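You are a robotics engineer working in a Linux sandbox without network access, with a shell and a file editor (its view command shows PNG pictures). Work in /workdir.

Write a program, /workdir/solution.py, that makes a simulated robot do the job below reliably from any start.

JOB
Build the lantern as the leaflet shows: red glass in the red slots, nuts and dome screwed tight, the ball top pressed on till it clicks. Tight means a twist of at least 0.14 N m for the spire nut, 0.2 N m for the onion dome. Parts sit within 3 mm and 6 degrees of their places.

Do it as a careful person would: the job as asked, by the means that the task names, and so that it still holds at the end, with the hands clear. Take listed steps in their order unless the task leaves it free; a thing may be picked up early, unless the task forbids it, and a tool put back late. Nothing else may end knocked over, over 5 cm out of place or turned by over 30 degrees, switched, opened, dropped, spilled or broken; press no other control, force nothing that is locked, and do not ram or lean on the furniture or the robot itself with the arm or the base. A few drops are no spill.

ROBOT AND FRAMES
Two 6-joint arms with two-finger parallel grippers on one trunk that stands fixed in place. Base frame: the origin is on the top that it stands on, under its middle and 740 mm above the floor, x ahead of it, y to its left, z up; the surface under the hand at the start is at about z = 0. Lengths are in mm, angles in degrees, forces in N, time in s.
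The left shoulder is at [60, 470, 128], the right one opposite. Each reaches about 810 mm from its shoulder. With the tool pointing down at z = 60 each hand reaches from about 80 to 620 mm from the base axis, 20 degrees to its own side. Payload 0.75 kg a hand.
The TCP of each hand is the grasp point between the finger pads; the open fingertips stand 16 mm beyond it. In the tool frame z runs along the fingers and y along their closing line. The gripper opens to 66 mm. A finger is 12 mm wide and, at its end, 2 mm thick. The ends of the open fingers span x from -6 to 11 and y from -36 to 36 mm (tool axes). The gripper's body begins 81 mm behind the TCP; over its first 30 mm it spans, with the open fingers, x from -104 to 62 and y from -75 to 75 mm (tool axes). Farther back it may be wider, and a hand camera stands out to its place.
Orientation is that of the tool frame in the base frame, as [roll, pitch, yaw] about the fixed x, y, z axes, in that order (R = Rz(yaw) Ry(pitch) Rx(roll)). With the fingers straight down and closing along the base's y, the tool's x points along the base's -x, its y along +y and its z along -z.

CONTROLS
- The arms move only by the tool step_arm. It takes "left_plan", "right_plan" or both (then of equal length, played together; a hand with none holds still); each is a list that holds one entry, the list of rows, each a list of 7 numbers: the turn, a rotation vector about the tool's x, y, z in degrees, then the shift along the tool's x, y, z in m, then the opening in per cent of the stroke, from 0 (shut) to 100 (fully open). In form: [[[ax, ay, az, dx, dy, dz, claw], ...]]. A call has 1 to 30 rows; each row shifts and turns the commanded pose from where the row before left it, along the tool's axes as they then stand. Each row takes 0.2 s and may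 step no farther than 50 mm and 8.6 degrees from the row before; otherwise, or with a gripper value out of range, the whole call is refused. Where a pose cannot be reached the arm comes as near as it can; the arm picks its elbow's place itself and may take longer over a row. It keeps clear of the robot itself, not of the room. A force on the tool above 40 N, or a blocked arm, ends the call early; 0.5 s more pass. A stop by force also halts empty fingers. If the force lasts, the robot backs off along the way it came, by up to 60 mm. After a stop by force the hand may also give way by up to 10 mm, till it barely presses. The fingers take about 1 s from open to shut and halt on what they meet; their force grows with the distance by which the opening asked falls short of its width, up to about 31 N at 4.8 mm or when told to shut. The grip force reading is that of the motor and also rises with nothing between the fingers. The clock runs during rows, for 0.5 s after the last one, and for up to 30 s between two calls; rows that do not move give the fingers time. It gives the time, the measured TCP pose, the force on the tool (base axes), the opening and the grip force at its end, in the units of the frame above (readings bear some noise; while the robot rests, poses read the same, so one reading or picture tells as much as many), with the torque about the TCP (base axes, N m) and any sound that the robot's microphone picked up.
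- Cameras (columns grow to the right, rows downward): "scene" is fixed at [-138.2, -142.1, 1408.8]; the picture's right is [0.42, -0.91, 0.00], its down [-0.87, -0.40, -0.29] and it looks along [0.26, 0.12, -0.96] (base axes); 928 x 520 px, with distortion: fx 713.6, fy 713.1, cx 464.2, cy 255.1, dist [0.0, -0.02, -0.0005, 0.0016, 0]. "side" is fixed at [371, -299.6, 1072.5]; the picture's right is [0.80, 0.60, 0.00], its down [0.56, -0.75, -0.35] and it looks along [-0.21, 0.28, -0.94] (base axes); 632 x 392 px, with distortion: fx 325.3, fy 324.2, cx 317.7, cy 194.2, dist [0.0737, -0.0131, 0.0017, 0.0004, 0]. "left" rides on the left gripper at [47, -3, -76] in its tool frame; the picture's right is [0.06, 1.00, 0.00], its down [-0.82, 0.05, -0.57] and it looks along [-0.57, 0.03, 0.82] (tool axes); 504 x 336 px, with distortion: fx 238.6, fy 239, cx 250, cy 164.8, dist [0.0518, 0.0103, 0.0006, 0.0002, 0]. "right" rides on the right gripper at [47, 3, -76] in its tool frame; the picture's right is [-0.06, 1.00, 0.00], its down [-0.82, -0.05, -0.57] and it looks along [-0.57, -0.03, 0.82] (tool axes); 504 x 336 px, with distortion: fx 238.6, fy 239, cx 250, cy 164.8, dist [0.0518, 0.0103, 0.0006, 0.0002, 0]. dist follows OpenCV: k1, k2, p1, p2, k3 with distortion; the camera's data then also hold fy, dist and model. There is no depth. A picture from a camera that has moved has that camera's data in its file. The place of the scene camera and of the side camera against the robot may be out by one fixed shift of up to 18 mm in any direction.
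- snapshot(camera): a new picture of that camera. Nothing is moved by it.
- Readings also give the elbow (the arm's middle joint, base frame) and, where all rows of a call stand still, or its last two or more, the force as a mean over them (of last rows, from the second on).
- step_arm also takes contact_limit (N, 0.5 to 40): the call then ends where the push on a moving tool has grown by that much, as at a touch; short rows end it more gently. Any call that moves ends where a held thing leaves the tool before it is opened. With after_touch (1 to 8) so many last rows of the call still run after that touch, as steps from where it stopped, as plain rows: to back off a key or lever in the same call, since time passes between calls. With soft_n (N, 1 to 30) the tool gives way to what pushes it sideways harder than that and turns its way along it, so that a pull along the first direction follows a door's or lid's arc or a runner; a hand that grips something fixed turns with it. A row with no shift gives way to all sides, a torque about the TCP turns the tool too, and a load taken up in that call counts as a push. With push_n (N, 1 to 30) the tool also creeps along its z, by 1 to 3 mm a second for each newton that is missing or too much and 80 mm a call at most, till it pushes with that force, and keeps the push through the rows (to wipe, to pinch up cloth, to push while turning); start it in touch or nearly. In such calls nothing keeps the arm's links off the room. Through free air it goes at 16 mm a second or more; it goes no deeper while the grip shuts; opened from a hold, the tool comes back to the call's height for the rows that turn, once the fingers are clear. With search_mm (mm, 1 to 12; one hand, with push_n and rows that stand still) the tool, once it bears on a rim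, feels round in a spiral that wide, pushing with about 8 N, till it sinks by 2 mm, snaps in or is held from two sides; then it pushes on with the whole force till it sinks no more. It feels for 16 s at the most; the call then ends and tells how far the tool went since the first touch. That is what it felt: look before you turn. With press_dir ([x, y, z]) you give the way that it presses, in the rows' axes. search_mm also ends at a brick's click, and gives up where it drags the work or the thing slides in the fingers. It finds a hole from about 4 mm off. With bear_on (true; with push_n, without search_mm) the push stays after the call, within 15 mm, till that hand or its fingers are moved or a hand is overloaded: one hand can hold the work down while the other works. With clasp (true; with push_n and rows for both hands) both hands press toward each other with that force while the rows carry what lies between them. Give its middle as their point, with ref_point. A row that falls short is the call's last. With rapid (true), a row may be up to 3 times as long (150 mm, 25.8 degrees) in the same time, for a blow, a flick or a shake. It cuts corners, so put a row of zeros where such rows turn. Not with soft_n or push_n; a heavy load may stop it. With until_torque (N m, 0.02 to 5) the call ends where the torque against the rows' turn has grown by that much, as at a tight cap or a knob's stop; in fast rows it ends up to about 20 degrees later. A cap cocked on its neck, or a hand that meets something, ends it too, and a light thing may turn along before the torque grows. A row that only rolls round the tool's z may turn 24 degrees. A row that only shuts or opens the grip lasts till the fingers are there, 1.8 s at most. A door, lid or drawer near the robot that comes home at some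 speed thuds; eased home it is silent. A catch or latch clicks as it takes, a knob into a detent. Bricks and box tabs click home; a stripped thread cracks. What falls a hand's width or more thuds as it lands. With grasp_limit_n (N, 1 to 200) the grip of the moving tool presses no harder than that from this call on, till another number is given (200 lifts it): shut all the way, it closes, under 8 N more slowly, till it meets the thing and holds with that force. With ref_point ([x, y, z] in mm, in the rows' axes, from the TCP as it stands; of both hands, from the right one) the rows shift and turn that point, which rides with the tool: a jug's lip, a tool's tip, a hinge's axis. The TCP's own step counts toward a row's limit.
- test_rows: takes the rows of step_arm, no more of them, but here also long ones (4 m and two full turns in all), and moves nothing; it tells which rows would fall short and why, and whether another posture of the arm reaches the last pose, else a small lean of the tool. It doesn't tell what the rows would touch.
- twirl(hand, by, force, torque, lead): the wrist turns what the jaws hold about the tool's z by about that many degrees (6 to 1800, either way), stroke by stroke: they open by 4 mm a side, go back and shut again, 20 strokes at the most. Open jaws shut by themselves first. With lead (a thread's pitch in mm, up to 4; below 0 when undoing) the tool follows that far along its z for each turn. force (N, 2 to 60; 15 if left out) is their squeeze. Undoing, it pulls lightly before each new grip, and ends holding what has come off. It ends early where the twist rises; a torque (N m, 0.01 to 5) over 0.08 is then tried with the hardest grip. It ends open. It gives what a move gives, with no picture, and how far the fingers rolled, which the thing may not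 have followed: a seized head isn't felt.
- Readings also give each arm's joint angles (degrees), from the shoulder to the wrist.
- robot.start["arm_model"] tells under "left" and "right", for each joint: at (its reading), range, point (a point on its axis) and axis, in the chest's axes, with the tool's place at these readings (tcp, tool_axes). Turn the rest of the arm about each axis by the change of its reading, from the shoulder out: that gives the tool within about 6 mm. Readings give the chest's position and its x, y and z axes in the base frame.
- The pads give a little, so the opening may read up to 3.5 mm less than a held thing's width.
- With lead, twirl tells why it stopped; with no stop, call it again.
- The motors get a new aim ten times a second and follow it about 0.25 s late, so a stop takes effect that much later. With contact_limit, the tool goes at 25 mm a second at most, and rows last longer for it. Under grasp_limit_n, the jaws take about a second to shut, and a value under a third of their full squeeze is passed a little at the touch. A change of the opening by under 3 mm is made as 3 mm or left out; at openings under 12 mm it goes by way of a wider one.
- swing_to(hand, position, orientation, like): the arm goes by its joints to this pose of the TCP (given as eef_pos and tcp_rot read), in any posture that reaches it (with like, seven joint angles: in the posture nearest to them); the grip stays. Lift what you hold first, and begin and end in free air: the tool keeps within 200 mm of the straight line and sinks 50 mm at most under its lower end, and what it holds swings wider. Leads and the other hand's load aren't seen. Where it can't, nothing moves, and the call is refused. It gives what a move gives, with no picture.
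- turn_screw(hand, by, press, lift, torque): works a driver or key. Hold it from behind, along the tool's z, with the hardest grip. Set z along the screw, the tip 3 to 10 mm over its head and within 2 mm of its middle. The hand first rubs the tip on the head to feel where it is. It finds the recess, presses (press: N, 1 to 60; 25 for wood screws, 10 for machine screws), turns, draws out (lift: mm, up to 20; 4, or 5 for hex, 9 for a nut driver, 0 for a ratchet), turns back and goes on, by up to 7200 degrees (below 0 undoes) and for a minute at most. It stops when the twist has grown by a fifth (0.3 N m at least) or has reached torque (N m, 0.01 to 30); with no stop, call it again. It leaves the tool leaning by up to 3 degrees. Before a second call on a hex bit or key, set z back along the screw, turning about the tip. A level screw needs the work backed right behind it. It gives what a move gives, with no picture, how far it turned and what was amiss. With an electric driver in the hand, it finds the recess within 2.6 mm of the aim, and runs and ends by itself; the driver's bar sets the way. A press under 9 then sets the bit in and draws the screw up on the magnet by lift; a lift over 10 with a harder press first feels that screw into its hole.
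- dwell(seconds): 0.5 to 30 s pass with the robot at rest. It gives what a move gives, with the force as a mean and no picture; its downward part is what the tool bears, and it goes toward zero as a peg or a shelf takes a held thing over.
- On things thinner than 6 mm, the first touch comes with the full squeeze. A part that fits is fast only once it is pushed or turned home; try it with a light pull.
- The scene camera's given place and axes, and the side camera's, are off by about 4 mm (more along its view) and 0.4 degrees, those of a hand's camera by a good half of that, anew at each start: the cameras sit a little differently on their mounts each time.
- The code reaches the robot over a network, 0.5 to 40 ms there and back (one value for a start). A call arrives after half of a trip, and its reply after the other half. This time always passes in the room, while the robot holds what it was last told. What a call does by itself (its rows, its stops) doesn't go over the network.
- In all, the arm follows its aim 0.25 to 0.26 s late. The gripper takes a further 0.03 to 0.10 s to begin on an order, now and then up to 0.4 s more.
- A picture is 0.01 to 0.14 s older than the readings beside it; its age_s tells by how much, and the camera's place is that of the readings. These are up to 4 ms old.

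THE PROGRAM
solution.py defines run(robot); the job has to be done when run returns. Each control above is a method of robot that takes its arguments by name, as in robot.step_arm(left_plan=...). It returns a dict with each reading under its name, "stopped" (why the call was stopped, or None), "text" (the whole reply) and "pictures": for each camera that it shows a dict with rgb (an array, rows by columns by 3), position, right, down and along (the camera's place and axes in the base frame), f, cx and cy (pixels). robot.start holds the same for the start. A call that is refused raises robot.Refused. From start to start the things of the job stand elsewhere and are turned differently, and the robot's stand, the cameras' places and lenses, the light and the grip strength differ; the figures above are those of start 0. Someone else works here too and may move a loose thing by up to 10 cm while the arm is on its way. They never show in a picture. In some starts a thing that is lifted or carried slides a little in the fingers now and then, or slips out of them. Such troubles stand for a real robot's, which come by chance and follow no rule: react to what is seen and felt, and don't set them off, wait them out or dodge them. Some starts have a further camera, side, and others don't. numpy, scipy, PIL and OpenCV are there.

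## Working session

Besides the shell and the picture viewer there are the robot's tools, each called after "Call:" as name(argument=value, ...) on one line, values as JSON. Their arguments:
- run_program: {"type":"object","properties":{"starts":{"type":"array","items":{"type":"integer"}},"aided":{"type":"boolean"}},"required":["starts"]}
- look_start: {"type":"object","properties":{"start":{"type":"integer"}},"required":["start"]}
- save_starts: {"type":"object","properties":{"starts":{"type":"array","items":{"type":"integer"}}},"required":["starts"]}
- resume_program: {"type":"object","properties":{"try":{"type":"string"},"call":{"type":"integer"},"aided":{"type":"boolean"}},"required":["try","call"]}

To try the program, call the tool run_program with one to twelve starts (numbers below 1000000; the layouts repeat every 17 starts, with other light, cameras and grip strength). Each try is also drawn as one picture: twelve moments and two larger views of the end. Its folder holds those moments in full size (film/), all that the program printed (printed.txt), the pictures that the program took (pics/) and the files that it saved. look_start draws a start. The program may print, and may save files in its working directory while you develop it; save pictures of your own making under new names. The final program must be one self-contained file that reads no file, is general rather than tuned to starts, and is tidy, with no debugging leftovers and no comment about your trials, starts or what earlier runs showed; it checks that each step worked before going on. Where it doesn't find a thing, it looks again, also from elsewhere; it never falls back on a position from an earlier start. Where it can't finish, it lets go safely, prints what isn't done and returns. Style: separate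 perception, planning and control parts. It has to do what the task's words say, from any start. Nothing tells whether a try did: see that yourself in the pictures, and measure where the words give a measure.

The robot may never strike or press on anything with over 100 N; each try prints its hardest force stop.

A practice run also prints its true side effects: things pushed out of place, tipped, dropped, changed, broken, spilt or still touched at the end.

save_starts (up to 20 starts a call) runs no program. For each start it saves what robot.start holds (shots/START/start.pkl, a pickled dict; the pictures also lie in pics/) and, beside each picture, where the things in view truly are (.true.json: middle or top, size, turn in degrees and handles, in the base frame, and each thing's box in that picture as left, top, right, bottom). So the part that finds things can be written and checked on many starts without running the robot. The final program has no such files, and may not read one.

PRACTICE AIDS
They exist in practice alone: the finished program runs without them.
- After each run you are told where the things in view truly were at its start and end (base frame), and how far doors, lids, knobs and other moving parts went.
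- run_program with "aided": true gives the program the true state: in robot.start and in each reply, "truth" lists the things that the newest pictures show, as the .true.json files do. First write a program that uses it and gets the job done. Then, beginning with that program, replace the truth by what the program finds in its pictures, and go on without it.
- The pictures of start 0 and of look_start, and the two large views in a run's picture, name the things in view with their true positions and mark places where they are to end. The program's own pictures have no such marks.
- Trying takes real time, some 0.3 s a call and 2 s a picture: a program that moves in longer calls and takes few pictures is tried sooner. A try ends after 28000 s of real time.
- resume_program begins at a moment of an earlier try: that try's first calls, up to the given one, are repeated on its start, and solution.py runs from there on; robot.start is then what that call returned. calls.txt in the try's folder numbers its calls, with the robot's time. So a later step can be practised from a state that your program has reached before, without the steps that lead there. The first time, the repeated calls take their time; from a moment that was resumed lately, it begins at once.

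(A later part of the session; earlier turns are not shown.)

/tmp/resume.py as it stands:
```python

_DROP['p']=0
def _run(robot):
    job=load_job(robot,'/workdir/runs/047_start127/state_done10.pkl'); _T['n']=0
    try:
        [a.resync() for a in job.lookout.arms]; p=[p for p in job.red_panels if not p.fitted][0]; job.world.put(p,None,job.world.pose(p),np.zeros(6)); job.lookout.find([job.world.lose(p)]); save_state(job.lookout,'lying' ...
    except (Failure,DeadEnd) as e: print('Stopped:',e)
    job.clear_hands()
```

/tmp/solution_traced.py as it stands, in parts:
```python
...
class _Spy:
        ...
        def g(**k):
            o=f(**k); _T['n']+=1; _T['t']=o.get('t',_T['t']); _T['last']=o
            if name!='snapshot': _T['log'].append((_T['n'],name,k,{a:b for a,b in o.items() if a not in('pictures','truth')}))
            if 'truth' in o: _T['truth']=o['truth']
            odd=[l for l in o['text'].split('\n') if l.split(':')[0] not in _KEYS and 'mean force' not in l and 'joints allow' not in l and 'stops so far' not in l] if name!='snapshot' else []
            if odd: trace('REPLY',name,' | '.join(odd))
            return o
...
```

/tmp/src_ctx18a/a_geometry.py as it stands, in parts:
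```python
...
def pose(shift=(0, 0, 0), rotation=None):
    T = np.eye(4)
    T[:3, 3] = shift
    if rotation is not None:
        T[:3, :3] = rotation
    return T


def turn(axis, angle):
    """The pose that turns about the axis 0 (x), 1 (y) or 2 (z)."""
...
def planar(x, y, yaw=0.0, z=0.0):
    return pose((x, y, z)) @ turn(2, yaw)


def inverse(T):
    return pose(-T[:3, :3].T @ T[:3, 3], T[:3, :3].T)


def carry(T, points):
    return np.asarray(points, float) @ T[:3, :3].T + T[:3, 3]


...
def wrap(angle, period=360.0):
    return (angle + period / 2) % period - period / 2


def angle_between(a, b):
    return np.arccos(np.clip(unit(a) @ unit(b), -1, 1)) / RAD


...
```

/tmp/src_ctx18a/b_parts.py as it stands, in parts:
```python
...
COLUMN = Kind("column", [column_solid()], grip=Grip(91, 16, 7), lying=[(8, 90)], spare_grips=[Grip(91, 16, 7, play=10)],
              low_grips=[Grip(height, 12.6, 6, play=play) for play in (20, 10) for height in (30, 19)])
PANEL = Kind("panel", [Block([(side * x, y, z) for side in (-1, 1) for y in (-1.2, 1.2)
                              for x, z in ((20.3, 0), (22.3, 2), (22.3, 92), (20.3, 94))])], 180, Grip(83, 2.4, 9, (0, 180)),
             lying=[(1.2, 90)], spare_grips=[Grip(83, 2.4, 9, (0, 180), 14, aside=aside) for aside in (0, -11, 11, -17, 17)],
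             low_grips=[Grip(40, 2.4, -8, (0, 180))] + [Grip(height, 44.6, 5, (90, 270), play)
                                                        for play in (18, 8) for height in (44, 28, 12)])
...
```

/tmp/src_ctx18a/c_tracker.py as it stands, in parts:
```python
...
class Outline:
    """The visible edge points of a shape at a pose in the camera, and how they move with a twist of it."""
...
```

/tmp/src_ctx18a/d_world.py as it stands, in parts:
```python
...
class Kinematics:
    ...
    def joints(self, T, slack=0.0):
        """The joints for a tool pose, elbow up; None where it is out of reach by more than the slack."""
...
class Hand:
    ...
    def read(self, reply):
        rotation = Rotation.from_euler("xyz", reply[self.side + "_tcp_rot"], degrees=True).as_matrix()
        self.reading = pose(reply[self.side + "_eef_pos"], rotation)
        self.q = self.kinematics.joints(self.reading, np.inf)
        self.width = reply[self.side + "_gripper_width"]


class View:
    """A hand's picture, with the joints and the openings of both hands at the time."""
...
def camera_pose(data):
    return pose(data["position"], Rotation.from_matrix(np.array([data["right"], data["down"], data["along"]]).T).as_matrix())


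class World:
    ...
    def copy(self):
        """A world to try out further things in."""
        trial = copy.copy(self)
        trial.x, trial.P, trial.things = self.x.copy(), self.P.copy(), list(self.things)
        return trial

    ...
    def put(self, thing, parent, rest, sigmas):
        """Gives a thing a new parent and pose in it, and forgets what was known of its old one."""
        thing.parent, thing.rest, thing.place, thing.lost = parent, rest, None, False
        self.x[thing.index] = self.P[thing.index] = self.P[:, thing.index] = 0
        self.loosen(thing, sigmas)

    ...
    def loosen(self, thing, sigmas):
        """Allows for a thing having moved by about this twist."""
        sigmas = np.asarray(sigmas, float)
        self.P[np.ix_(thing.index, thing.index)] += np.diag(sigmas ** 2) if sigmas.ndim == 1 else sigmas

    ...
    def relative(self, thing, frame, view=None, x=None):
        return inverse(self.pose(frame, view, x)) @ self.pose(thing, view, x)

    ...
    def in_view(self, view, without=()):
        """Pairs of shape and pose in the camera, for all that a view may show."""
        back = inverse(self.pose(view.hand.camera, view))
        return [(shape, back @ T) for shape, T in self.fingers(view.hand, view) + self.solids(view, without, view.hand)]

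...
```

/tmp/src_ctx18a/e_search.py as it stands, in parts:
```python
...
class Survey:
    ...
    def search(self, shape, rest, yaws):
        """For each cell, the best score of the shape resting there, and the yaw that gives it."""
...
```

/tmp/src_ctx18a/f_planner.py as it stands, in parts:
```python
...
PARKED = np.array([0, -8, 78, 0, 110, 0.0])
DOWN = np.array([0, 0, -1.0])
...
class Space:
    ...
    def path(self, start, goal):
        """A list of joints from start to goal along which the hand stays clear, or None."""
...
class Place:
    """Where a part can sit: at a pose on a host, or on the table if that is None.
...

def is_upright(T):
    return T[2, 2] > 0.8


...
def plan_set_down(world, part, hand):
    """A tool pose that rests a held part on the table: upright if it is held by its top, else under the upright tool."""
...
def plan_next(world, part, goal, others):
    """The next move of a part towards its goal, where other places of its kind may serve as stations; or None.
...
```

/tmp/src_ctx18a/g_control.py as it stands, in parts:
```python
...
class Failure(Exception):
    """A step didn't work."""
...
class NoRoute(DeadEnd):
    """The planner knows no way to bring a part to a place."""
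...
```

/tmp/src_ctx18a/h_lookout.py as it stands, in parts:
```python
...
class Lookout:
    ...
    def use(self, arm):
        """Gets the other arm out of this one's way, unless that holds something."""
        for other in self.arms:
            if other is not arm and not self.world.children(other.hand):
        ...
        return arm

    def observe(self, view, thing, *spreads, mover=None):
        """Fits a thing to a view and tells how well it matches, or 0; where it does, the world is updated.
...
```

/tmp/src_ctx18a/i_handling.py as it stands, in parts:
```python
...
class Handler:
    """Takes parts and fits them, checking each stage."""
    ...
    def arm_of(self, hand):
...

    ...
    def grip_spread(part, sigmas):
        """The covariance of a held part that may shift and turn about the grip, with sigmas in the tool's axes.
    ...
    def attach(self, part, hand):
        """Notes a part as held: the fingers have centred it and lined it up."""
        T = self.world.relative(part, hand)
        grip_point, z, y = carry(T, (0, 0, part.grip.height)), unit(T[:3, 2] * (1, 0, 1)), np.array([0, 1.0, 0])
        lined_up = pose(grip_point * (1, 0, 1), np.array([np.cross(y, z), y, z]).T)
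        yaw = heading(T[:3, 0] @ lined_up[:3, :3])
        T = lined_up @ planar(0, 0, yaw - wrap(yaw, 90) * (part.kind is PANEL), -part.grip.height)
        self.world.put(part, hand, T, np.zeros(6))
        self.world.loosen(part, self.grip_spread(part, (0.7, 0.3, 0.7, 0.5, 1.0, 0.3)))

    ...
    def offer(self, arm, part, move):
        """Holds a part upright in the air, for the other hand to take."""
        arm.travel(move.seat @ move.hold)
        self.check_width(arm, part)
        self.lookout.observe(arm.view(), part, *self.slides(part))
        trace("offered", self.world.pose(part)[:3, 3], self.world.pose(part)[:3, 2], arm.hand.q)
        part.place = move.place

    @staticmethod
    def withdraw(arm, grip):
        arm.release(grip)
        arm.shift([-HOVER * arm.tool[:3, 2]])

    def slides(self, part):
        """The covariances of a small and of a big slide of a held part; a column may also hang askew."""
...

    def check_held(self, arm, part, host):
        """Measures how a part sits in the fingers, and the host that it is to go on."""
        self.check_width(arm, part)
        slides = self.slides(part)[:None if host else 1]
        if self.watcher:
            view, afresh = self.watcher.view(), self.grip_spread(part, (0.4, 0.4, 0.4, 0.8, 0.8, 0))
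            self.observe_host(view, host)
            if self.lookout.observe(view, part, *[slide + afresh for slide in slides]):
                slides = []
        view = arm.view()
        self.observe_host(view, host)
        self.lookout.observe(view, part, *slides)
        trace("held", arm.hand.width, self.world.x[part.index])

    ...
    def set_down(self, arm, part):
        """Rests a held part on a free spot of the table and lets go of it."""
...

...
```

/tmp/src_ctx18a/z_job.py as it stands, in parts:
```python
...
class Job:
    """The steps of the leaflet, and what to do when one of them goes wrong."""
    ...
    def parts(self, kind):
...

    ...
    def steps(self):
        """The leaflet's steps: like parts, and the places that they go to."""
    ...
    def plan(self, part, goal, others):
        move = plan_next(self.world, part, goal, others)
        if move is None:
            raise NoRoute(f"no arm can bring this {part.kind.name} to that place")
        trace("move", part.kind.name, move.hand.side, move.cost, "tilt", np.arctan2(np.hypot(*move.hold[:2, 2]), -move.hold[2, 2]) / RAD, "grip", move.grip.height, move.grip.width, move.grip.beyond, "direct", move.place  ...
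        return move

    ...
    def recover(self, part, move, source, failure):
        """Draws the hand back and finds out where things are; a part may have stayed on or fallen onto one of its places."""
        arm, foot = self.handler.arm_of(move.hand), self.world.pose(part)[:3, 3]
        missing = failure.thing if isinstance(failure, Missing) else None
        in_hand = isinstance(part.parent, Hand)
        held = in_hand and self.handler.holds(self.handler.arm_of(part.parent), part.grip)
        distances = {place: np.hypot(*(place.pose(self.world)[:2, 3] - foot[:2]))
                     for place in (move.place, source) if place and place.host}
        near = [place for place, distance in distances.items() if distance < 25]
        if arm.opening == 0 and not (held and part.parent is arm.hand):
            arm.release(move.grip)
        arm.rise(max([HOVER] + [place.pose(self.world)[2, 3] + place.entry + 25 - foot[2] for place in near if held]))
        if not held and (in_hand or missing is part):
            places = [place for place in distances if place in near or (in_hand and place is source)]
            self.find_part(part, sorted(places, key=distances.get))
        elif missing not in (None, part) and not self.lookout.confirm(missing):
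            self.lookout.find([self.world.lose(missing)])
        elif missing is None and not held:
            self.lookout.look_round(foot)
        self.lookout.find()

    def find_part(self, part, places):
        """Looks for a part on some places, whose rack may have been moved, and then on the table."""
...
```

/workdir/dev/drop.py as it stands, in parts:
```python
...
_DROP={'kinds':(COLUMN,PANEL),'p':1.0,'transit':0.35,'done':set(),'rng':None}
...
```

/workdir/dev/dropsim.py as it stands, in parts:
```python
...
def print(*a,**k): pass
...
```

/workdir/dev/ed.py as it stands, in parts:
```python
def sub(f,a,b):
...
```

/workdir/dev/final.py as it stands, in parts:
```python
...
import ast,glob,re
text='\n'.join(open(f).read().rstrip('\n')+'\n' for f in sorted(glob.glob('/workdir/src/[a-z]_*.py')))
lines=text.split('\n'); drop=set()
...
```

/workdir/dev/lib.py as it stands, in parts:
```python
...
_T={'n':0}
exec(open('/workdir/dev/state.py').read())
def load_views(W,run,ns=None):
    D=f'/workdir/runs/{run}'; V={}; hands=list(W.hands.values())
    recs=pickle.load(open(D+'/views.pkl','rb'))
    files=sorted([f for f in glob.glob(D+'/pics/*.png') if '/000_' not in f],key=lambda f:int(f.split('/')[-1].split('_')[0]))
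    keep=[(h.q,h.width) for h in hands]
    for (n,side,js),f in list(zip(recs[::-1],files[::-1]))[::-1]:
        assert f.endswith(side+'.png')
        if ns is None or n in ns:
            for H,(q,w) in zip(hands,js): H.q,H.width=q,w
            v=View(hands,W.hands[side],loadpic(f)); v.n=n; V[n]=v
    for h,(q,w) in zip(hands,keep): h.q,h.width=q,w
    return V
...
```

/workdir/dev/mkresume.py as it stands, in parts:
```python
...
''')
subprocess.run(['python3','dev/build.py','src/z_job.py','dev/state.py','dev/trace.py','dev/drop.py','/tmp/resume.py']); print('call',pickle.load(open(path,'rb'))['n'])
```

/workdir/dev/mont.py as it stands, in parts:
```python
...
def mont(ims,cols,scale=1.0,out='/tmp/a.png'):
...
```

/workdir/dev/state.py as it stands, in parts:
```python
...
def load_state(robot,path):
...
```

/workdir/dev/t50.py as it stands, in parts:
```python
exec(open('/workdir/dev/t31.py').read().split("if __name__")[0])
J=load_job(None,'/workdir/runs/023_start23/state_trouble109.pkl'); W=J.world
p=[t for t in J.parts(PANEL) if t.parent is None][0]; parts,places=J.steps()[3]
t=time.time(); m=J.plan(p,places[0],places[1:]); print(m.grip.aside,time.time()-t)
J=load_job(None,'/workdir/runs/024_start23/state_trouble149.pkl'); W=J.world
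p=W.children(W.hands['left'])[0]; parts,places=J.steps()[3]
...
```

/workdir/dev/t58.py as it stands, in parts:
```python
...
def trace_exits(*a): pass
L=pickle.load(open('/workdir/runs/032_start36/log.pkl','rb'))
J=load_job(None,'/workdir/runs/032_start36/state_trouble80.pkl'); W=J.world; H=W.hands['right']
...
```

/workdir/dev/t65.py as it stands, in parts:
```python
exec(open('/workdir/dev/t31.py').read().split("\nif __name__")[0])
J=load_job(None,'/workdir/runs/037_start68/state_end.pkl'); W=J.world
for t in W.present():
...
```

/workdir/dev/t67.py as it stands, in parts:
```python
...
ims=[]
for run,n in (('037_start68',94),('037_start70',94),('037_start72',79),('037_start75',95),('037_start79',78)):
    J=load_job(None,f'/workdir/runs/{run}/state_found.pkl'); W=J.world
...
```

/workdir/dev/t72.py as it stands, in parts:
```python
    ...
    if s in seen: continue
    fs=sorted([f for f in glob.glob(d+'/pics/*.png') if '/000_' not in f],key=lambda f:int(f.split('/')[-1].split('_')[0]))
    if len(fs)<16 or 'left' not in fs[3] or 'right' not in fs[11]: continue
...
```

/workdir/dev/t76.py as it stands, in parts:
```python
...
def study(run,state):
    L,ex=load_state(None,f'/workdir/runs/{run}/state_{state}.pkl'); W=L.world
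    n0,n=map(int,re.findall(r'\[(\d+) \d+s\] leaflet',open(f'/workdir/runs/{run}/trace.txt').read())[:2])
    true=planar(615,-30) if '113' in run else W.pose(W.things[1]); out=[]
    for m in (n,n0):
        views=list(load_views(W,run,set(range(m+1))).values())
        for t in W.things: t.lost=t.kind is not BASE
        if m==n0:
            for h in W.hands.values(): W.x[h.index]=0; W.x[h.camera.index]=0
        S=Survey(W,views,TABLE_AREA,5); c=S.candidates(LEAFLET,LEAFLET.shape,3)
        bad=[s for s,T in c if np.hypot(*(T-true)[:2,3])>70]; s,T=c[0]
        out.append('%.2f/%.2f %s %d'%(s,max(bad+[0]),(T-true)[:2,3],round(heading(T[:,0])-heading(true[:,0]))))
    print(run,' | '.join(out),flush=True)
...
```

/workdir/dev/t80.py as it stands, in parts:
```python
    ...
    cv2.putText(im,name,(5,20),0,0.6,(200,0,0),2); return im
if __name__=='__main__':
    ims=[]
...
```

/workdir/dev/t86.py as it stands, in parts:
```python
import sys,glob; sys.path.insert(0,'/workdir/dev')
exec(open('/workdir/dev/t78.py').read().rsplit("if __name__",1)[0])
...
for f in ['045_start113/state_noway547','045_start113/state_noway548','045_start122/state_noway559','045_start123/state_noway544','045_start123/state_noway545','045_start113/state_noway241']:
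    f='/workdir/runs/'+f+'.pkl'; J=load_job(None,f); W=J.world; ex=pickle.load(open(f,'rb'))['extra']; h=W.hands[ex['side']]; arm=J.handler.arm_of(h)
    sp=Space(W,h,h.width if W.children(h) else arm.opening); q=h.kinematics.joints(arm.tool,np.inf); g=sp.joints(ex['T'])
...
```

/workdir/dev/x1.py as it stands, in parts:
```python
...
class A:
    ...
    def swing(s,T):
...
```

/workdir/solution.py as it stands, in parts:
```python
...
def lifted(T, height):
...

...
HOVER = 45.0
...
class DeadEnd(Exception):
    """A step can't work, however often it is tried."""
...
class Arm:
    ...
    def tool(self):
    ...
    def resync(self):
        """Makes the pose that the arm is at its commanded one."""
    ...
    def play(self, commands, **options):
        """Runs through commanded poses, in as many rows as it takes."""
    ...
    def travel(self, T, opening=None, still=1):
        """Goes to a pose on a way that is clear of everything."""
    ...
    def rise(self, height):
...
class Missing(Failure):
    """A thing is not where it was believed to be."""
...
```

```bash
cd /workdir && export OMP_NUM_THREADS=1 OPENBLAS_NUM_THREADS=1 && cat > /tmp/swing.py <<'E'
import sys,glob,json,pickle,os,re
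os.chdir('/tmp')
src='\n'.join(open(f).read() for f in sorted(glob.glob('/workdir/src/[a-z]_*.py')))
exec(src); exec(open('/workdir/dev/state.py').read())
_T={}
def trace(*a): pass
def trace_fit(*a): pass
np.set_printoptions(linewidth=200,suppress=True,precision=2)
def pic(f):
    d=json.load(open(f[:-4]+'.json')); d['rgb']=cv2.imread(f)[...,::-1].copy(); return d
def cases():
    for run,n in [('022_start23',222),('023_start23',35),('023_start23',345),('024_start23',26),('024_start23',102),('025_start38',441),('025_start43',557),('032_start36',108),('037_start72',519),('049_start127',60),('050_start127',55)]:
        R='/workdir/runs/'+run
        views=pickle.load(open(R+'/views.pkl','rb')); k=[i for i,v in enumerate(views) if v[0]==n][0]
        fs=sorted((f for f in glob.glob(R+'/pics/*.png') if re.search('_(left|right).png',f)),key=lambda f:int(os.path.basename(f).split('_')[0]))
        f=fs[len(fs)-len(views)+k]
        mv=[l for l in open(R+'/trace.txt') if ' move ' in l and int(l[1:].split()[0])<n][-1].split()
        L,_=load_state(None,R+'/state_end.pkl'); W=L.world; hand=W.hands[views[k][1]]
        for h,(q,w) in zip(W.hands.values(),views[k][2]): h.q,h.width=q,w
        kind={'column':COLUMN,'panel':PANEL}[mv[3]]
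        grip=next(g for g in kind.low_grips if g.height==float(mv[9]) and abs(g.width-float(mv[10]))<.1)
        yield run,f,L,hand,kind,grip,float(mv[7])
    st=pickle.load(open('/workdir/shots/11/start.pkl','rb'))
    L,_=load_state(None,'/workdir/runs/045_start113/state_found.pkl'); W=L.world; hand=W.hands['left']; hand.width=11.5
    W.x[hand.camera.index]=0; W.loosen(hand.camera,[1.6,1.8,3,.2,.2,.2])
    f='/workdir/runs/051_start147/pics/398_left.png'
    hand.q=hand.kinematics.joints(camera_pose(pic(f))@inverse(hand.camera.rest),np.inf); W.hands['right'].q=PARKED
    yield '147',f,L,hand,COLUMN,COLUMN.low_grips[1],90.
if __name__=='__main__':
  ims=[]
  for run,f,L,hand,kind,grip,tilt in cases():
    W=L.world; H=Handler(L); part=next(t for t in W.things if t.kind is kind); part.grip=grip
    view=View(W.hands.values(),hand,pic(f))
    holds=[grip.pose(y,s*tilt) for y in grip.yaws[:2] for s in(1,-1)]
    hold=max(holds,key=lambda h:(W.pose(hand,view)@inverse(h))[2,2])
    held=inverse(hold); pivot=pose(carry(held,(0,0,grip.height))); out=[]
    best=None
    for a in range(-60,61,10):
        W.put(part,hand,pivot@turn(1,a)@inverse(pivot)@held,np.zeros(6)); W.loosen(part,H.grip_spread(part,(0.7,0.3,0.7,0.5,1.0,0.3)))
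        fit=W.fit(view,part,H.slides(part)[1])
        out.append(f'{a}:{fit.match:.2f}/{fit.count}' if fit else f'{a}:-')
        if fit and (best is None or fit.match-.004*fit.cost>best[0]): best=(fit.match-.004*fit.cost,a,fit,W.in_view(view,[part]))
    print(run,os.path.basename(f),kind.name,tilt,'best',best[1],' '.join(out),flush=True)
    im=cv2.imread(f)
    for p in Outline(view.picture,kind.shape,best[2].T,best[3]).pixels: cv2.circle(im,tuple(p.round().astype(int)),1,(0,255,0),-1)
    cv2.putText(im,f'{run} {best[1]}',(3,14),0,.5,(255,0,255),1); ims.append(im)
  sys.path.append('/workdir/dev'); from mont import mont; mont(ims,4,0.78)
E
time python3 /tmp/swing.py
```

```text
022_start23 408_left.png column 90.0 best 10 -60:0.23/107 -50:0.19/121 -40:0.19/122 -30:0.35/168 -20:0.38/179 -10:0.35/185 0:0.38/179 10:0.40/174 20:0.41/174 30:0.26/146 40:0.23/142 50:0.25/142 60:0.21/146
023_start23 523_right.png column 90.0 best -10 -60:0.14/203 -50:0.20/139 -40:0.29/123 -30:0.34/182 -20:0.37/164 -10:0.37/164 0:0.36/164 10:0.39/184 20:0.39/184 30:0.39/184 40:0.21/148 50:0.17/143 60:0.09/149
023_start23 843_left.png panel 90.0 best -10 -60:0.20/165 -50:0.10/192 -40:0.12/167 -30:0.07/165 -20:0.40/125 -10:0.47/125 0:0.26/132 10:0.18/177 20:0.23/181 30:0.23/186 40:0.16/180 50:0.09/177 60:0.09/191
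024_start23 598_left.png panel 60.0 best 0 -60:0.31/93 -50:0.37/98 -40:0.40/102 -30:0.43/103 -20:0.44/104 -10:0.89/104 0:0.89/104 10:0.89/104 20:0.18/131 30:0.21/171 40:0.24/287 50:0.25/231 60:0.28/203
024_start23 676_left.png panel 75.0 best 0 -60:0.38/155 -50:0.41/156 -40:0.30/150 -30:0.29/178 -20:0.85/117 -10:0.85/116 0:0.85/116 10:0.86/116 20:0.32/185 30:0.22/179 40:0.17/178 50:0.09/187 60:0.09/139
025_start38 483_right.png panel 75.0 best 0 -60:0.19/101 -50:0.45/122 -40:0.41/109 -30:0.41/110 -20:0.58/109 -10:0.86/104 0:0.86/104 10:0.86/104 20:0.86/104 30:0.30/100 40:0.24/263 50:0.18/270 60:0.22/268
025_start43 603_left.png panel 90.0 best -20 -60:0.16/177 -50:0.21/165 -40:0.29/157 -30:0.68/128 -20:0.69/128 -10:0.66/113 0:0.67/114 10:0.46/118 20:0.30/137 30:0.11/154 40:0.17/207 50:0.13/197 60:0.10/176
032_start36 708_right.png panel 90.0 best 0 -60:0.18/200 -50:0.16/211 -40:0.25/141 -30:0.39/101 -20:0.70/96 -10:0.68/94 0:0.67/94 10:0.67/94 20:0.63/98 30:0.24/182 40:0.23/177 50:0.20/171 60:0.22/177
037_start72 564_left.png panel 75.0 best 0 -60:0.10/150 -50:0.14/149 -40:0.21/145 -30:0.44/116 -20:0.89/111 -10:0.90/110 0:0.90/110 10:0.90/109 20:0.90/109 30:0.30/187 40:0.16/204 50:0.08/158 60:0.21/164
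049_start127 522_left.png panel 90.0 best 0 -60:0.48/130 -50:0.52/121 -40:0.50/120 -30:0.49/123 -20:0.47/95 -10:0.63/86 0:0.63/86 10:0.63/86 20:0.63/87 30:0.43/94 40:0.36/114 50:0.26/102 60:0.33/99
050_start127 518_left.png panel 90.0 best 0 -60:0.53/126 -50:0.56/118 -40:0.59/116 -30:0.41/89 -20:0.35/106 -10:0.54/98 0:0.65/88 10:0.65/88 20:0.64/88 30:0.46/95 40:0.28/105 50:0.22/105 60:0.30/94
147 398_left.png column 90.0 best 40 -60:0.24/116 -50:0.19/111 -40:0.18/112 -30:0.19/150 -20:0.17/141 -10:0.22/183 0:0.21/155 10:0.59/148 20:0.58/149 30:0.59/148 40:0.59/149 50:0.58/149 60:0.31/125
real	0m7.403s
user	0m7.390s
sys	0m0.235s
```

View /tmp/a.png

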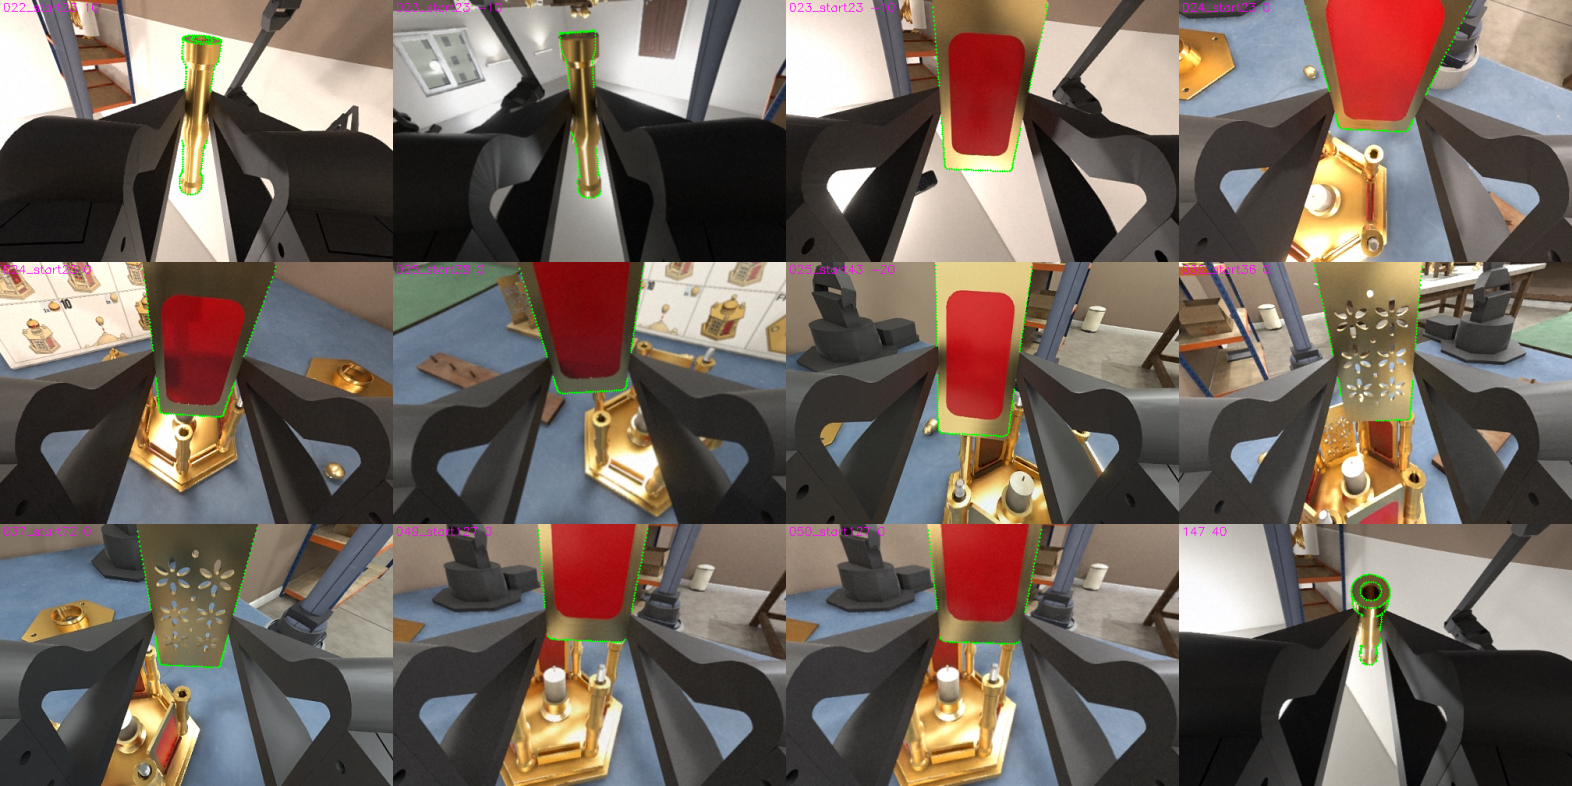

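```bash
cd /workdir && export OMP_NUM_THREADS=1 OPENBLAS_NUM_THREADS=1 && grep -h " move column" runs/*/trace.txt | awk '{print $8,$10}' | sort | uniq -c; grep -n "STAND_UPS" src/*.py | head -2; python3 - <<'E'
exec(open('/workdir/dev/ed.py').read())
sub('src/i_handling.py','''        T = lined_up @ planar(0, 0, yaw - wrap(yaw, 90) * (part.kind is PANEL), -part.grip.height)
        self.world.put(part, hand, T, np.zeros(6))
''','''        self.note_held(part, hand, lined_up @ planar(0, 0, yaw - wrap(yaw, 90) * (part.kind is PANEL), -part.grip.height))

    def note_held(self, part, hand, T):
        self.world.put(part, hand, T, np.zeros(6))
''')
sub('src/i_handling.py','''        self.lookout.observe(arm.view(), part, *self.slides(part))
        trace("offered"''','''        self.measure_swing(arm, part)
        trace("offered"''')
sub('src/i_handling.py','''    def check_held(self, arm, part, host):
''','''    def measure_swing(self, arm, part):
        """Measures a long part that is held across, so that it can swing far round between the pads."""
        view, held = arm.view(), self.world.relative(part, arm.hand)
        pivot = pose(carry(held, (0, 0, part.grip.height)))

        def assume(angle):
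            self.note_held(part, arm.hand, pivot @ turn(1, angle) @ inverse(pivot) @ held)
            fit = self.world.fit(view, part, self.slides(part)[1])
            trace("swing", angle, fit and fit.match, fit and fit.cost)
            return fit.match - 0.004 * fit.cost - 0.12 * bool(angle) if fit else -1

        assume(max((0, 25, -25, 50, -50), key=assume))
        self.lookout.observe(view, part, *self.slides(part))

    def check_held(self, arm, part, host):
''')
sub('src/z_job.py','''        if move is None:
            raise NoRoute(''','''        if move is None and is_offered(part):
            raise Failure(f"the {part.kind.name} can't be handed over as it is held")
        if move is None:
            raise NoRoute(''')
sub('src/z_job.py','''        """Draws the hand back and finds out where things are; a part may have stayed on or fallen onto one of its places."""
''','''        """Draws the hand back and finds out where things are; a part may have stayed on or fallen onto one of its places.

        A part that the other hand has failed to take over is laid down in the open, to be picked up anew.
        """
''')
sub('src/z_job.py','''        elif missing not in (None, part) and''','''        elif is_offered(part):
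            self.handler.set_down(self.lookout.use(self.handler.arm_of(part.parent)), part)
            self.find_part(part, [])
        elif missing not in (None, part) and''')
sub('src/f_planner.py','''def is_upright(T):
''','''def is_offered(part):
    return bool(part.place and part.place.holder)


def is_upright(T):
''')
E
cat > /tmp/swing2.py <<'E'
exec(open('/tmp/swing.py').read().split("if __name__")[0])
import time
for run,f,L,hand,kind,grip,tilt in cases():
    W=L.world; H=Handler(L); part=next(t for t in W.things if t.kind is kind); part.grip=grip
    view=View(W.hands.values(),hand,pic(f))
    holds=[grip.pose(y,s*tilt) for y in grip.yaws[:2] for s in(1,-1)]
    hold=max(holds,key=lambda h:(W.pose(hand,view)@inverse(h))[2,2])
    H.note_held(part,hand,inverse(hold)); arm=H.arm_of(hand); arm.view=lambda:view
    T0=W.pose(part); H.measure_swing(arm,part); T=W.pose(part)
    print(run,kind.name,'swing',round(angle_between(T[:3,2],T0[:3,2]),1),'top moved',carry(T,(0,0,91))-carry(T0,(0,0,91)))
    if run=='147':
        J=Job.__new__(Job); J.world=W; J.base=W.things[0]; J.red_slots=[0,2,4]; J.red_panels=J.parts(PANEL)[:3]
        rods=J.steps()[2][1]
        for extra in (0,-15,15,30,-60,-90):
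            held=W.relative(part,hand) if extra==0 else held; pv=pose(carry(held,(0,0,19)))
            H.note_held(part,hand,pv@turn(1,extra)@inverse(pv)@held)
            part.place=Place(None,T0,holder=copy.copy(hand)); t=time.time()
            m=plan_next(W,part,rods[0],[]); print(extra,'up',W.pose(part)[2,2],m and (m.hand.side,m.cost,(W.pose(part)@m.hold)[:3,2]),time.time()-t)
            S=plan_set_down(W,part,hand); print('   down',S[:3,3],S[:3,2],(S@W.relative(part,hand))[:3,2])
E
python3 /tmp/swing2.py; python3 dev/names.py
```

```text
    123 0.00 91
     18 0.00 True
    134 10.00 91
     22 10.00 True
    122 20.00 91
     21 20.00 True
    135 28.00 91
     19 28.00 True
     20 36.00 91
      5 36.00 True
      1 72.00 91
      3 75.00 30
      3 90.00 30
src/f_planner.py:13:STAND_UPS = {NUT: [(42, 2), (46, 6), (52, 12), (58, 18)], BALL: [(32, 2), (38, 6), (44, 12)],
src/f_planner.py:230:                                                 for tilt, lean in STAND_UPS.get(kind, [(42, 0), (46, 0)])]
022_start23 column swing 1.3 top moved [ 0.42  0.15 -0.05]
023_start23 column swing 1.1 top moved [ 0.29 -0.67 -0.64]
023_start23 panel swing 0.2 top moved [ 0.95 -0.05  0.44]
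024_start23 panel swing 1.0 top moved [ 1.37  0.53 -0.09]
024_start23 panel swing 1.1 top moved [-0.88 -0.8  -2.26]
025_start38 panel swing 1.0 top moved [4.39 3.01 1.11]
025_start43 panel swing 0.8 top moved [-1.95 -1.62  1.66]
032_start36 panel swing 0.1 top moved [-2.97  1.99 -0.84]
037_start72 panel swing 0.3 top moved [-3.4  -4.78 -0.43]
049_start127 panel swing 2.2 top moved [-5.89 -3.89 -0.17]
050_start127 panel swing 0.9 top moved [-1.6  -2.11 -0.56]
147 column swing 37.4 top moved [-40.25 -23.69 -18.82]
0 up 0.7897299066108479 ('right', np.float64(10.588808967547907), array([ 0.86,  0.5 , -0.11])) 0.17291784286499023
   down [320.    70.    66.25] [ 0. -0. -1.] [ 0.4  -0.69 -0.61]
-15 up 0.9215918251192384 ('right', np.float64(3.8394703391288783), array([ 0.37,  0.36, -0.86])) 0.20381712913513184
   down [110.   100.    49.86] [-0. -0. -1.] [ 0.01 -0.92 -0.38]
15 up 0.6040504830611702 ('right', np.float64(7.826861942180496), array([ 0.16,  0.09, -0.98])) 0.08280515670776367
   down [320.    70.    79.03] [ 0. -0. -1.] [ 0.31 -0.53 -0.79]
30 up 0.3772073003353601 ('right', np.float64(7.9990544276591145), array([ 0.32,  0.19, -0.93])) 0.07404947280883789
   down [320.    70.    87.32] [ 0. -0. -1.] [ 0.2  -0.33 -0.92]
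-60 up 0.9261313861061873 ('right', np.float64(6.713420354365315), array([-0.09,  0.52, -0.85])) 0.07251763343811035
   down [110.   100.    27.88] [-0. -0. -1.] [ 0.01 -0.92  0.39]
-90 up 0.6134615930488522 None 0.0033512115478515625
   down [200.    55.    33.48] [ 0.53 -0.3  -0.79] [0. 0. 1.]
unused ['finger_solids', 'run']
unused methods []
```

```bash
cd /workdir && export OMP_NUM_THREADS=1 OPENBLAS_NUM_THREADS=1 && python3 - <<'E'
exec(open('/workdir/dev/ed.py').read())
sub('src/i_handling.py','''        part.place = move.place

    @staticmethod
    def withdraw''','''        part.place = move.place
        if angle_between(self.world.pose(part)[:3, 2], -DOWN) > 20:
            raise Failure(f"the {part.kind.name} has swung round in the {arm.side} fingers")

    @staticmethod
    def withdraw''')
E
for f in $(grep -l "offered" runs/*/trace.txt); do awk -v f=$f '/offered/{o=1;next} o&&/TROUBLE|lifted/{print f, substr($0,1,110); o=0}' $f; done
ls runs/045_start113/state_*; grep -E "CHECKPOINT|DONE" runs/045_start113/trace.txt | head -12; sed -n 1,40p src/a_geometry.py | grep -n "def " ; grep -n "^HOVER\|^PAD_MIDDLE\|^FINGERTIP" src/*.py
```

```text
runs/022_start23/trace.txt [234 561s] lifted 14.80 [292.2    2.28 145.61]
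runs/023_start23/trace.txt [46 715s] lifted 14.80 [232.4    0.87 199.44]
runs/023_start23/trace.txt [345 1180s] TROUBLE the right arm has no clear way [231.29   0.34 248.03] ['take', '_travel2', 'travel'] TRUE 
runs/024_start23/trace.txt [38 813s] lifted 1.40 [234.54  -0.2  150.21]
runs/024_start23/trace.txt [114 924s] lifted 1.40 [230.5    1.22 146.51]
runs/025_start38/trace.txt [453 612s] lifted 1.40 [229.74   1.81 150.44]
runs/025_start43/trace.txt [571 804s] lifted 1.30 [216.7  -15.64 143.21]
runs/032_start36/trace.txt [123 1007s] lifted 1.70 [290.55  -0.35 150.24]
runs/037_start72/trace.txt [530 718s] lifted 1.40 [230.56   0.1  151.3 ]
runs/049_start127/trace.txt [71 700s] lifted 1.40 [291.53   0.84 150.77]
runs/050_start127/trace.txt [67 736s] lifted 1.40 [291.47   2.69 144.18]
runs/045_start113/state_done1.pkl
runs/045_start113/state_done10.pkl
runs/045_start113/state_done11.pkl
runs/045_start113/state_done12.pkl
runs/045_start113/state_done13.pkl
runs/045_start113/state_done14.pkl
runs/045_start113/state_done15.pkl
runs/045_start113/state_done16.pkl
runs/045_start113/state_done17.pkl
runs/045_start113/state_done18.pkl
runs/045_start113/state_done19.pkl
runs/045_start113/state_done2.pkl
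runs/045_start113/state_done20.pkl
runs/045_start113/state_done3.pkl
runs/045_start113/state_done4.pkl
runs/045_start113/state_done5.pkl
runs/045_start113/state_done6.pkl
runs/045_start113/state_done7.pkl
runs/045_start113/state_done8.pkl
runs/045_start113/state_done9.pkl
runs/045_start113/state_end.pkl
runs/045_start113/state_found.pkl
runs/045_start113/state_noway241.pkl
runs/045_start113/state_noway547.pkl
runs/045_start113/state_noway548.pkl
runs/045_start113/state_trouble547.pkl
runs/045_start113/state_trouble548.pkl
[98 183s] CHECKPOINT found call 98
[118 209s] DONE 1 socket [274.77 -46.48  32.13] 
[118 209s] CHECKPOINT done1 call 118
[147 238s] DONE 2 candle [274.58 -46.54  55.25] 
[147 238s] CHECKPOINT done2 call 147
[180 275s] DONE 3 column [ 284.6  -107.78   63.65] 
[180 275s] CHECKPOINT done3 call 180
[218 317s] DONE 4 column [332.47 -69.79  64.41] 
[218 317s] CHECKPOINT done4 call 218
[241 344s] CHECKPOINT noway241 call 241
[260 371s] DONE 5 column [225.71 -84.07  65.63] 
[260 371s] CHECKPOINT done5 call 260
22:def pose(shift=(0, 0, 0), rotation=None):
30:def turn(axis, angle):
40:def planar(x, y, yaw=0.0, z=0.0):
src/f_planner.py:11:HOVER = 45.0
```

```bash
cd /workdir && export OMP_NUM_THREADS=1 OPENBLAS_NUM_THREADS=1 && cat > /tmp/hook.py <<'E'
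_DROP.update(kinds=(COLUMN,),p=1.0,transit=1.0)
_H={'swing':1,'miss':1}
_attach=Handler.attach
def _attach2(self,part,hand):
    giver=part.parent; _attach(self,part,hand); arm=self.arm_of(hand)
    if part.kind is COLUMN and part.grip in COLUMN.low_grips and _H['swing']:
        _H['swing']-=1; held=self.world.relative(part,hand); pv=pose(carry(held,(0,0,part.grip.height)))
        s=min((1,-1),key=lambda s:carry(arm.tool@pv@turn(1,s*35)@inverse(pv)@held,(0,0,100))[2])
        arm.play([lifted(arm.command@pv@turn(1,s*a)@inverse(pv),a/12) for a in range(5,40,5)]); arm.resync(); arm.rise(60); trace('SWUNG',hand.width)
_take=Handler.take
def _take2(self,arm,part,move):
    if is_offered(part) and len(_DROP['done'])>1 and _H['miss']:
        _H['miss']-=1; arm.travel(lifted(self.world.pose(part)@move.hold,HOVER),move.grip.opening); raise Missing(part,'TEST')
    _take(self,arm,part,move)
Handler.attach,Handler.take=_attach2,_take2
_done=trace_done
def trace_done(job,part):
    _done(job,part)
    if sum(t.fitted for t in job.world.things)>=5: raise DeadEnd('test over')
E
python3 dev/mkresume.py 045_start113 done2 "$(cat /tmp/hook.py)" "job.fit_all(*job.steps()[2])"; python3 -c "import ast;ast.parse(open('solution.py').read())"
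```

```text
call 147
```

Call:
resume_program(try="045_start113", call=147)

```text
start 113: the program ran to its end; ended at 698 s after 289 calls; force stops 0; side effects: none; picture: runs/052_start113/film.png
truly, at the start (base frame, mm): lantern base middle [276.0, -49.0, 63.0], turned -82.0 degrees; candle socket middle [132.0, -223.0, 14.0], turned -175.0 degrees; short candle middle [436.0, -57.0, 29.0], turned 57.0 degrees; lantern column middle [181.0, 404.0, 60.0], turned -84.0 degrees; pierced brass panel middle [324.0, 408.0, 59.0], turned -31.0 degrees; lantern column middle [186.0, 354.0, 60.0], turned -84.0 degrees; red glass panel middle [322.0, 258.0, 59.0], turned -31.0 degrees; lantern column middle [191.0, 304.0, 60.0], turned -84.0 degrees; pierced brass panel middle [323.0, 358.0, 59.0], turned -31.0 degrees; lantern column middle [196.0, 254.0, 60.0], turned -84.0 degrees; red glass panel middle [322.0, 208.0, 59.0], turned -31.0 degrees; lantern column middle [201.0, 205.0, 60.0], turned -84.0 degrees; pierced brass panel middle [323.0, 308.0, 59.0], turned -31.0 degrees; lantern column middle [206.0, 155.0, 60.0], turned -84.0 degrees; red glass panel middle [321.0, 158.0, 59.0], turned -31.0 degrees; lantern roof middle [264.0, -408.0, 14.0], turned 56.0 degrees
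truly, at the end (base frame, mm): lantern base middle [283.0, -65.0, 63.0], turned -89.0 degrees; candle socket middle [283.0, -65.0, 30.0], turned -128.0 degrees; short candle middle [283.0, -65.0, 57.0], turned 74.0 degrees; lantern column middle [181.0, 404.0, 60.0], turned -84.0 degrees; pierced brass panel middle [324.0, 408.0, 59.0], turned -31.0 degrees; lantern column middle [186.0, 354.0, 60.0], turned -84.0 degrees; red glass panel middle [322.0, 258.0, 59.0], turned -31.0 degrees; lantern column middle [191.0, 304.0, 60.0], turned -84.0 degrees; pierced brass panel middle [323.0, 358.0, 59.0], turned -31.0 degrees; lantern column middle [229.0, -97.0, 64.0], turned -100.0 degrees; red glass panel middle [322.0, 208.0, 59.0], turned -31.0 degrees; lantern column middle [337.0, -96.0, 64.0], turned -85.0 degrees; pierced brass panel middle [323.0, 308.0, 59.0], turned -31.0 degrees; lantern column middle [283.0, -127.0, 64.0], turned 168.0 degrees; red glass panel middle [321.0, 158.0, 59.0], turned -31.0 degrees; lantern roof middle [264.0, -408.0, 14.0], turned 56.0 degrees
troubles 4 | [287 689s] PRINT Stopped: test over | [289 698s] real 436.95 cpu 68.68 MB 301
```

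```bash
cd /workdir && grep -vE " (settle|fit|held|sink|review|CHECKPOINT) " runs/052_start113/trace.txt | cut -c1-190
```

```text
[0 0s] move column right 4.00 tilt 28.00 grip 91 16 7 direct True [ 283.48 -108.27   16.53]
[12 250s] gripped column 14.80 33.00 [3.6, 12.1, -0.9]
[13 251s] lifted 14.80 [201.98 157.33  56.02]
[14 251s] rack after lift 0.93 0.96 37
[16 255s] REPLY step_arm heard: thud
[18 258s] DROPPED column transit [214.31 130.86 223.33]
[18 258s] PRINT Trouble: the column is not in the right hand.
[18 258s] TROUBLE the column is not in the right hand [210.57 115.55 268.67] ['_insert2', 'check_width'] 
[35 282s] hunt column 1898.57 [210.91  67.09   9.45] [0.17 0.98 0.04]
[41 298s] HUNTED column 1786.31 match 0.32 shares [0.73, 0.71, 0.81] [211.47  66.28   6.91] tilt 89.06 head -97.47 
[41 298s] hunt column 1898.64 [210.88  67.19   9.52] [0.17 0.99 0.03]
[47 311s] HUNTED column 1720.22 match 0.33 shares [0.75, 0.82, 0.67] [211.32  67.34   7.73] tilt 90.01 head -98.85 
[80 355s] hunt column 721.40 [211.13  69.23  10.31] [0.16 0.99 0.02]
[87 388s] HUNTED column 1798.75 match 0.34 shares [0.74, 0.71, 0.81] [211.74  66.34   7.48] tilt 89.30 head -98.28 
[87 388s] hunt column 721.51 [211.06  69.28  10.52] [0.16 0.99 0.02]
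[93 400s] HUNTED column 1726.93 match 0.39 shares [0.75, 0.81, 0.67] [211.11  68.12   7.14] tilt 90.23 head -99.11 
[93 400s] move column left 4.50 tilt 90.00 grip 30 12.60 6 direct False [290.   0. 150.]
[102 416s] gripped column 11.50 32.90 [1.1, -1.9, 8.8]
[105 420s] SWUNG 11.20
[106 421s] lifted 11.20 [225.2  112.59 132.9 ]
[108 427s] swing 0 0.33 22.38
[108 427s] swing 25 0.23 37.42
[108 427s] swing -25 0.36 20.93
[108 427s] swing 50 0.13 13.94
[108 427s] swing -50 0.30 44.01
[108 427s] swing 0 0.33 22.38
[108 427s] offered [284.54  -5.54 149.14] [0.1  0.09 0.99] [-40.49  52.39  63.46 -86.76  96.44 116.42]
[108 427s] move column right 4.75 tilt 28.00 grip 91 16 7 direct True [ 283.89 -107.45   16.71]
[118 440s] gripped column 14.80 32.80 [-6.6, -11.7, -4.9]
[121 448s] lifted 14.80 [285.2   -0.65 147.32]
[123 455s] watcher [-93.29 108.4   98.54] [-0.59 -0.8  -0.  ]
[125 456s] PRINT Trouble: the base is not where it was.
[125 456s] TROUBLE the base is not where it was [ 283.92 -108.59  152.15] ['_insert2', 'insert', 'enter', 'align', 'check_held', 'observe_host'] 
[136 475s] big base 0.91 [284.   -65.88]
[139 486s] watcher [-27.43 142.73  97.45] [-0.69 -0.73 -0.  ]
[153 498s] placed column [ 0.19 -0.37 -0.44  0.12 -0.07 -0.  ]
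[153 498s] DONE 3 column [ 283.62 -124.46   63.99] 
[153 498s] move column left 5.08 tilt 36.00 grip 91 16 7 direct True [337.18 -92.66  16.46]
[162 512s] gripped column 14.80 33.10 [0.8, 1.5, 5.1]
[163 514s] lifted 14.80 [199.01 207.33  55.22]
[164 514s] rack after lift 0.90 0.98 13
[166 516s] REPLY step_arm heard: thud
[168 519s] DROPPED column transit [248.82 119.17 146.48]
[168 519s] PRINT Trouble: the column is not in the left hand.
[168 519s] TROUBLE the column is not in the left hand [248.89 118.19 194.47] ['_insert2', 'check_width'] 
[184 540s] hunt column 629.66 [249.73 116.58  54.15] [-0.01  0.04  1.  ]
[190 553s] HUNTED column 681.35 match 0.80 shares [0.76, 0.83, 0.85] [248.8  116.2   48.37] tilt 0.10 head 82.19 
[190 553s] move column right 4.28 tilt 20.00 grip 91 16 7 direct True [337.41 -92.67  16.5 ]
[199 570s] gripped column 14.80 32.80 [-1.8, -2.7, 4.1]
[200 572s] lifted 14.80 [248.95 114.57  32.94]
[221 594s] placed column [ 0.39  0.4   0.19  0.22 -0.17 -0.  ]
[221 594s] DONE 4 column [337.02 -92.94  64.75] 
[221 594s] move column left 4.84 tilt 28.00 grip 91 16 7 direct True [229.38 -94.44  16.6 ]
[230 607s] gripped column 14.80 33.10 [-2.5, 1.7, 3.4]
[231 608s] lifted 14.80 [195.23 258.13  56.02]
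[232 608s] rack after lift 0.85 0.93 46
[234 611s] REPLY step_arm heard: thud
[236 613s] DROPPED column transit [245.01  96.13 178.1 ]
[236 613s] PRINT Trouble: the column is not in the left hand.
[236 613s] TROUBLE the column is not in the left hand [245.11  95.42 226.1 ] ['_insert2', 'check_width'] 
[252 636s] hunt column 666.61 [244.56  97.    59.07] [-0.02 -0.05  1.  ]
[258 652s] HUNTED column 728.85 match 0.81 shares [0.81, 0.86, 0.86] [245.62  96.38  48.12] tilt 0.12 head 1.79 
[258 652s] move column left 3.76 tilt 28.00 grip 91 16 7 direct True [229.69 -94.78  16.7 ]
[267 663s] gripped column 14.50 32.40 [0.7, 1.5, 6.0]
[268 664s] lifted 14.50 [247.31  97.74  34.62]
[270 673s] watcher [136.26  13.33 106.66] [-0.29  0.96  0.  ]
[287 689s] placed column [-0.35  0.64  1.32 -0.64  0.24  0.  ]
[287 689s] DONE 5 column [228.62 -93.73  66.09] 
[287 689s] PRINT Stopped: test over
[289 698s] real 436.95 cpu 68.68 MB 301
```

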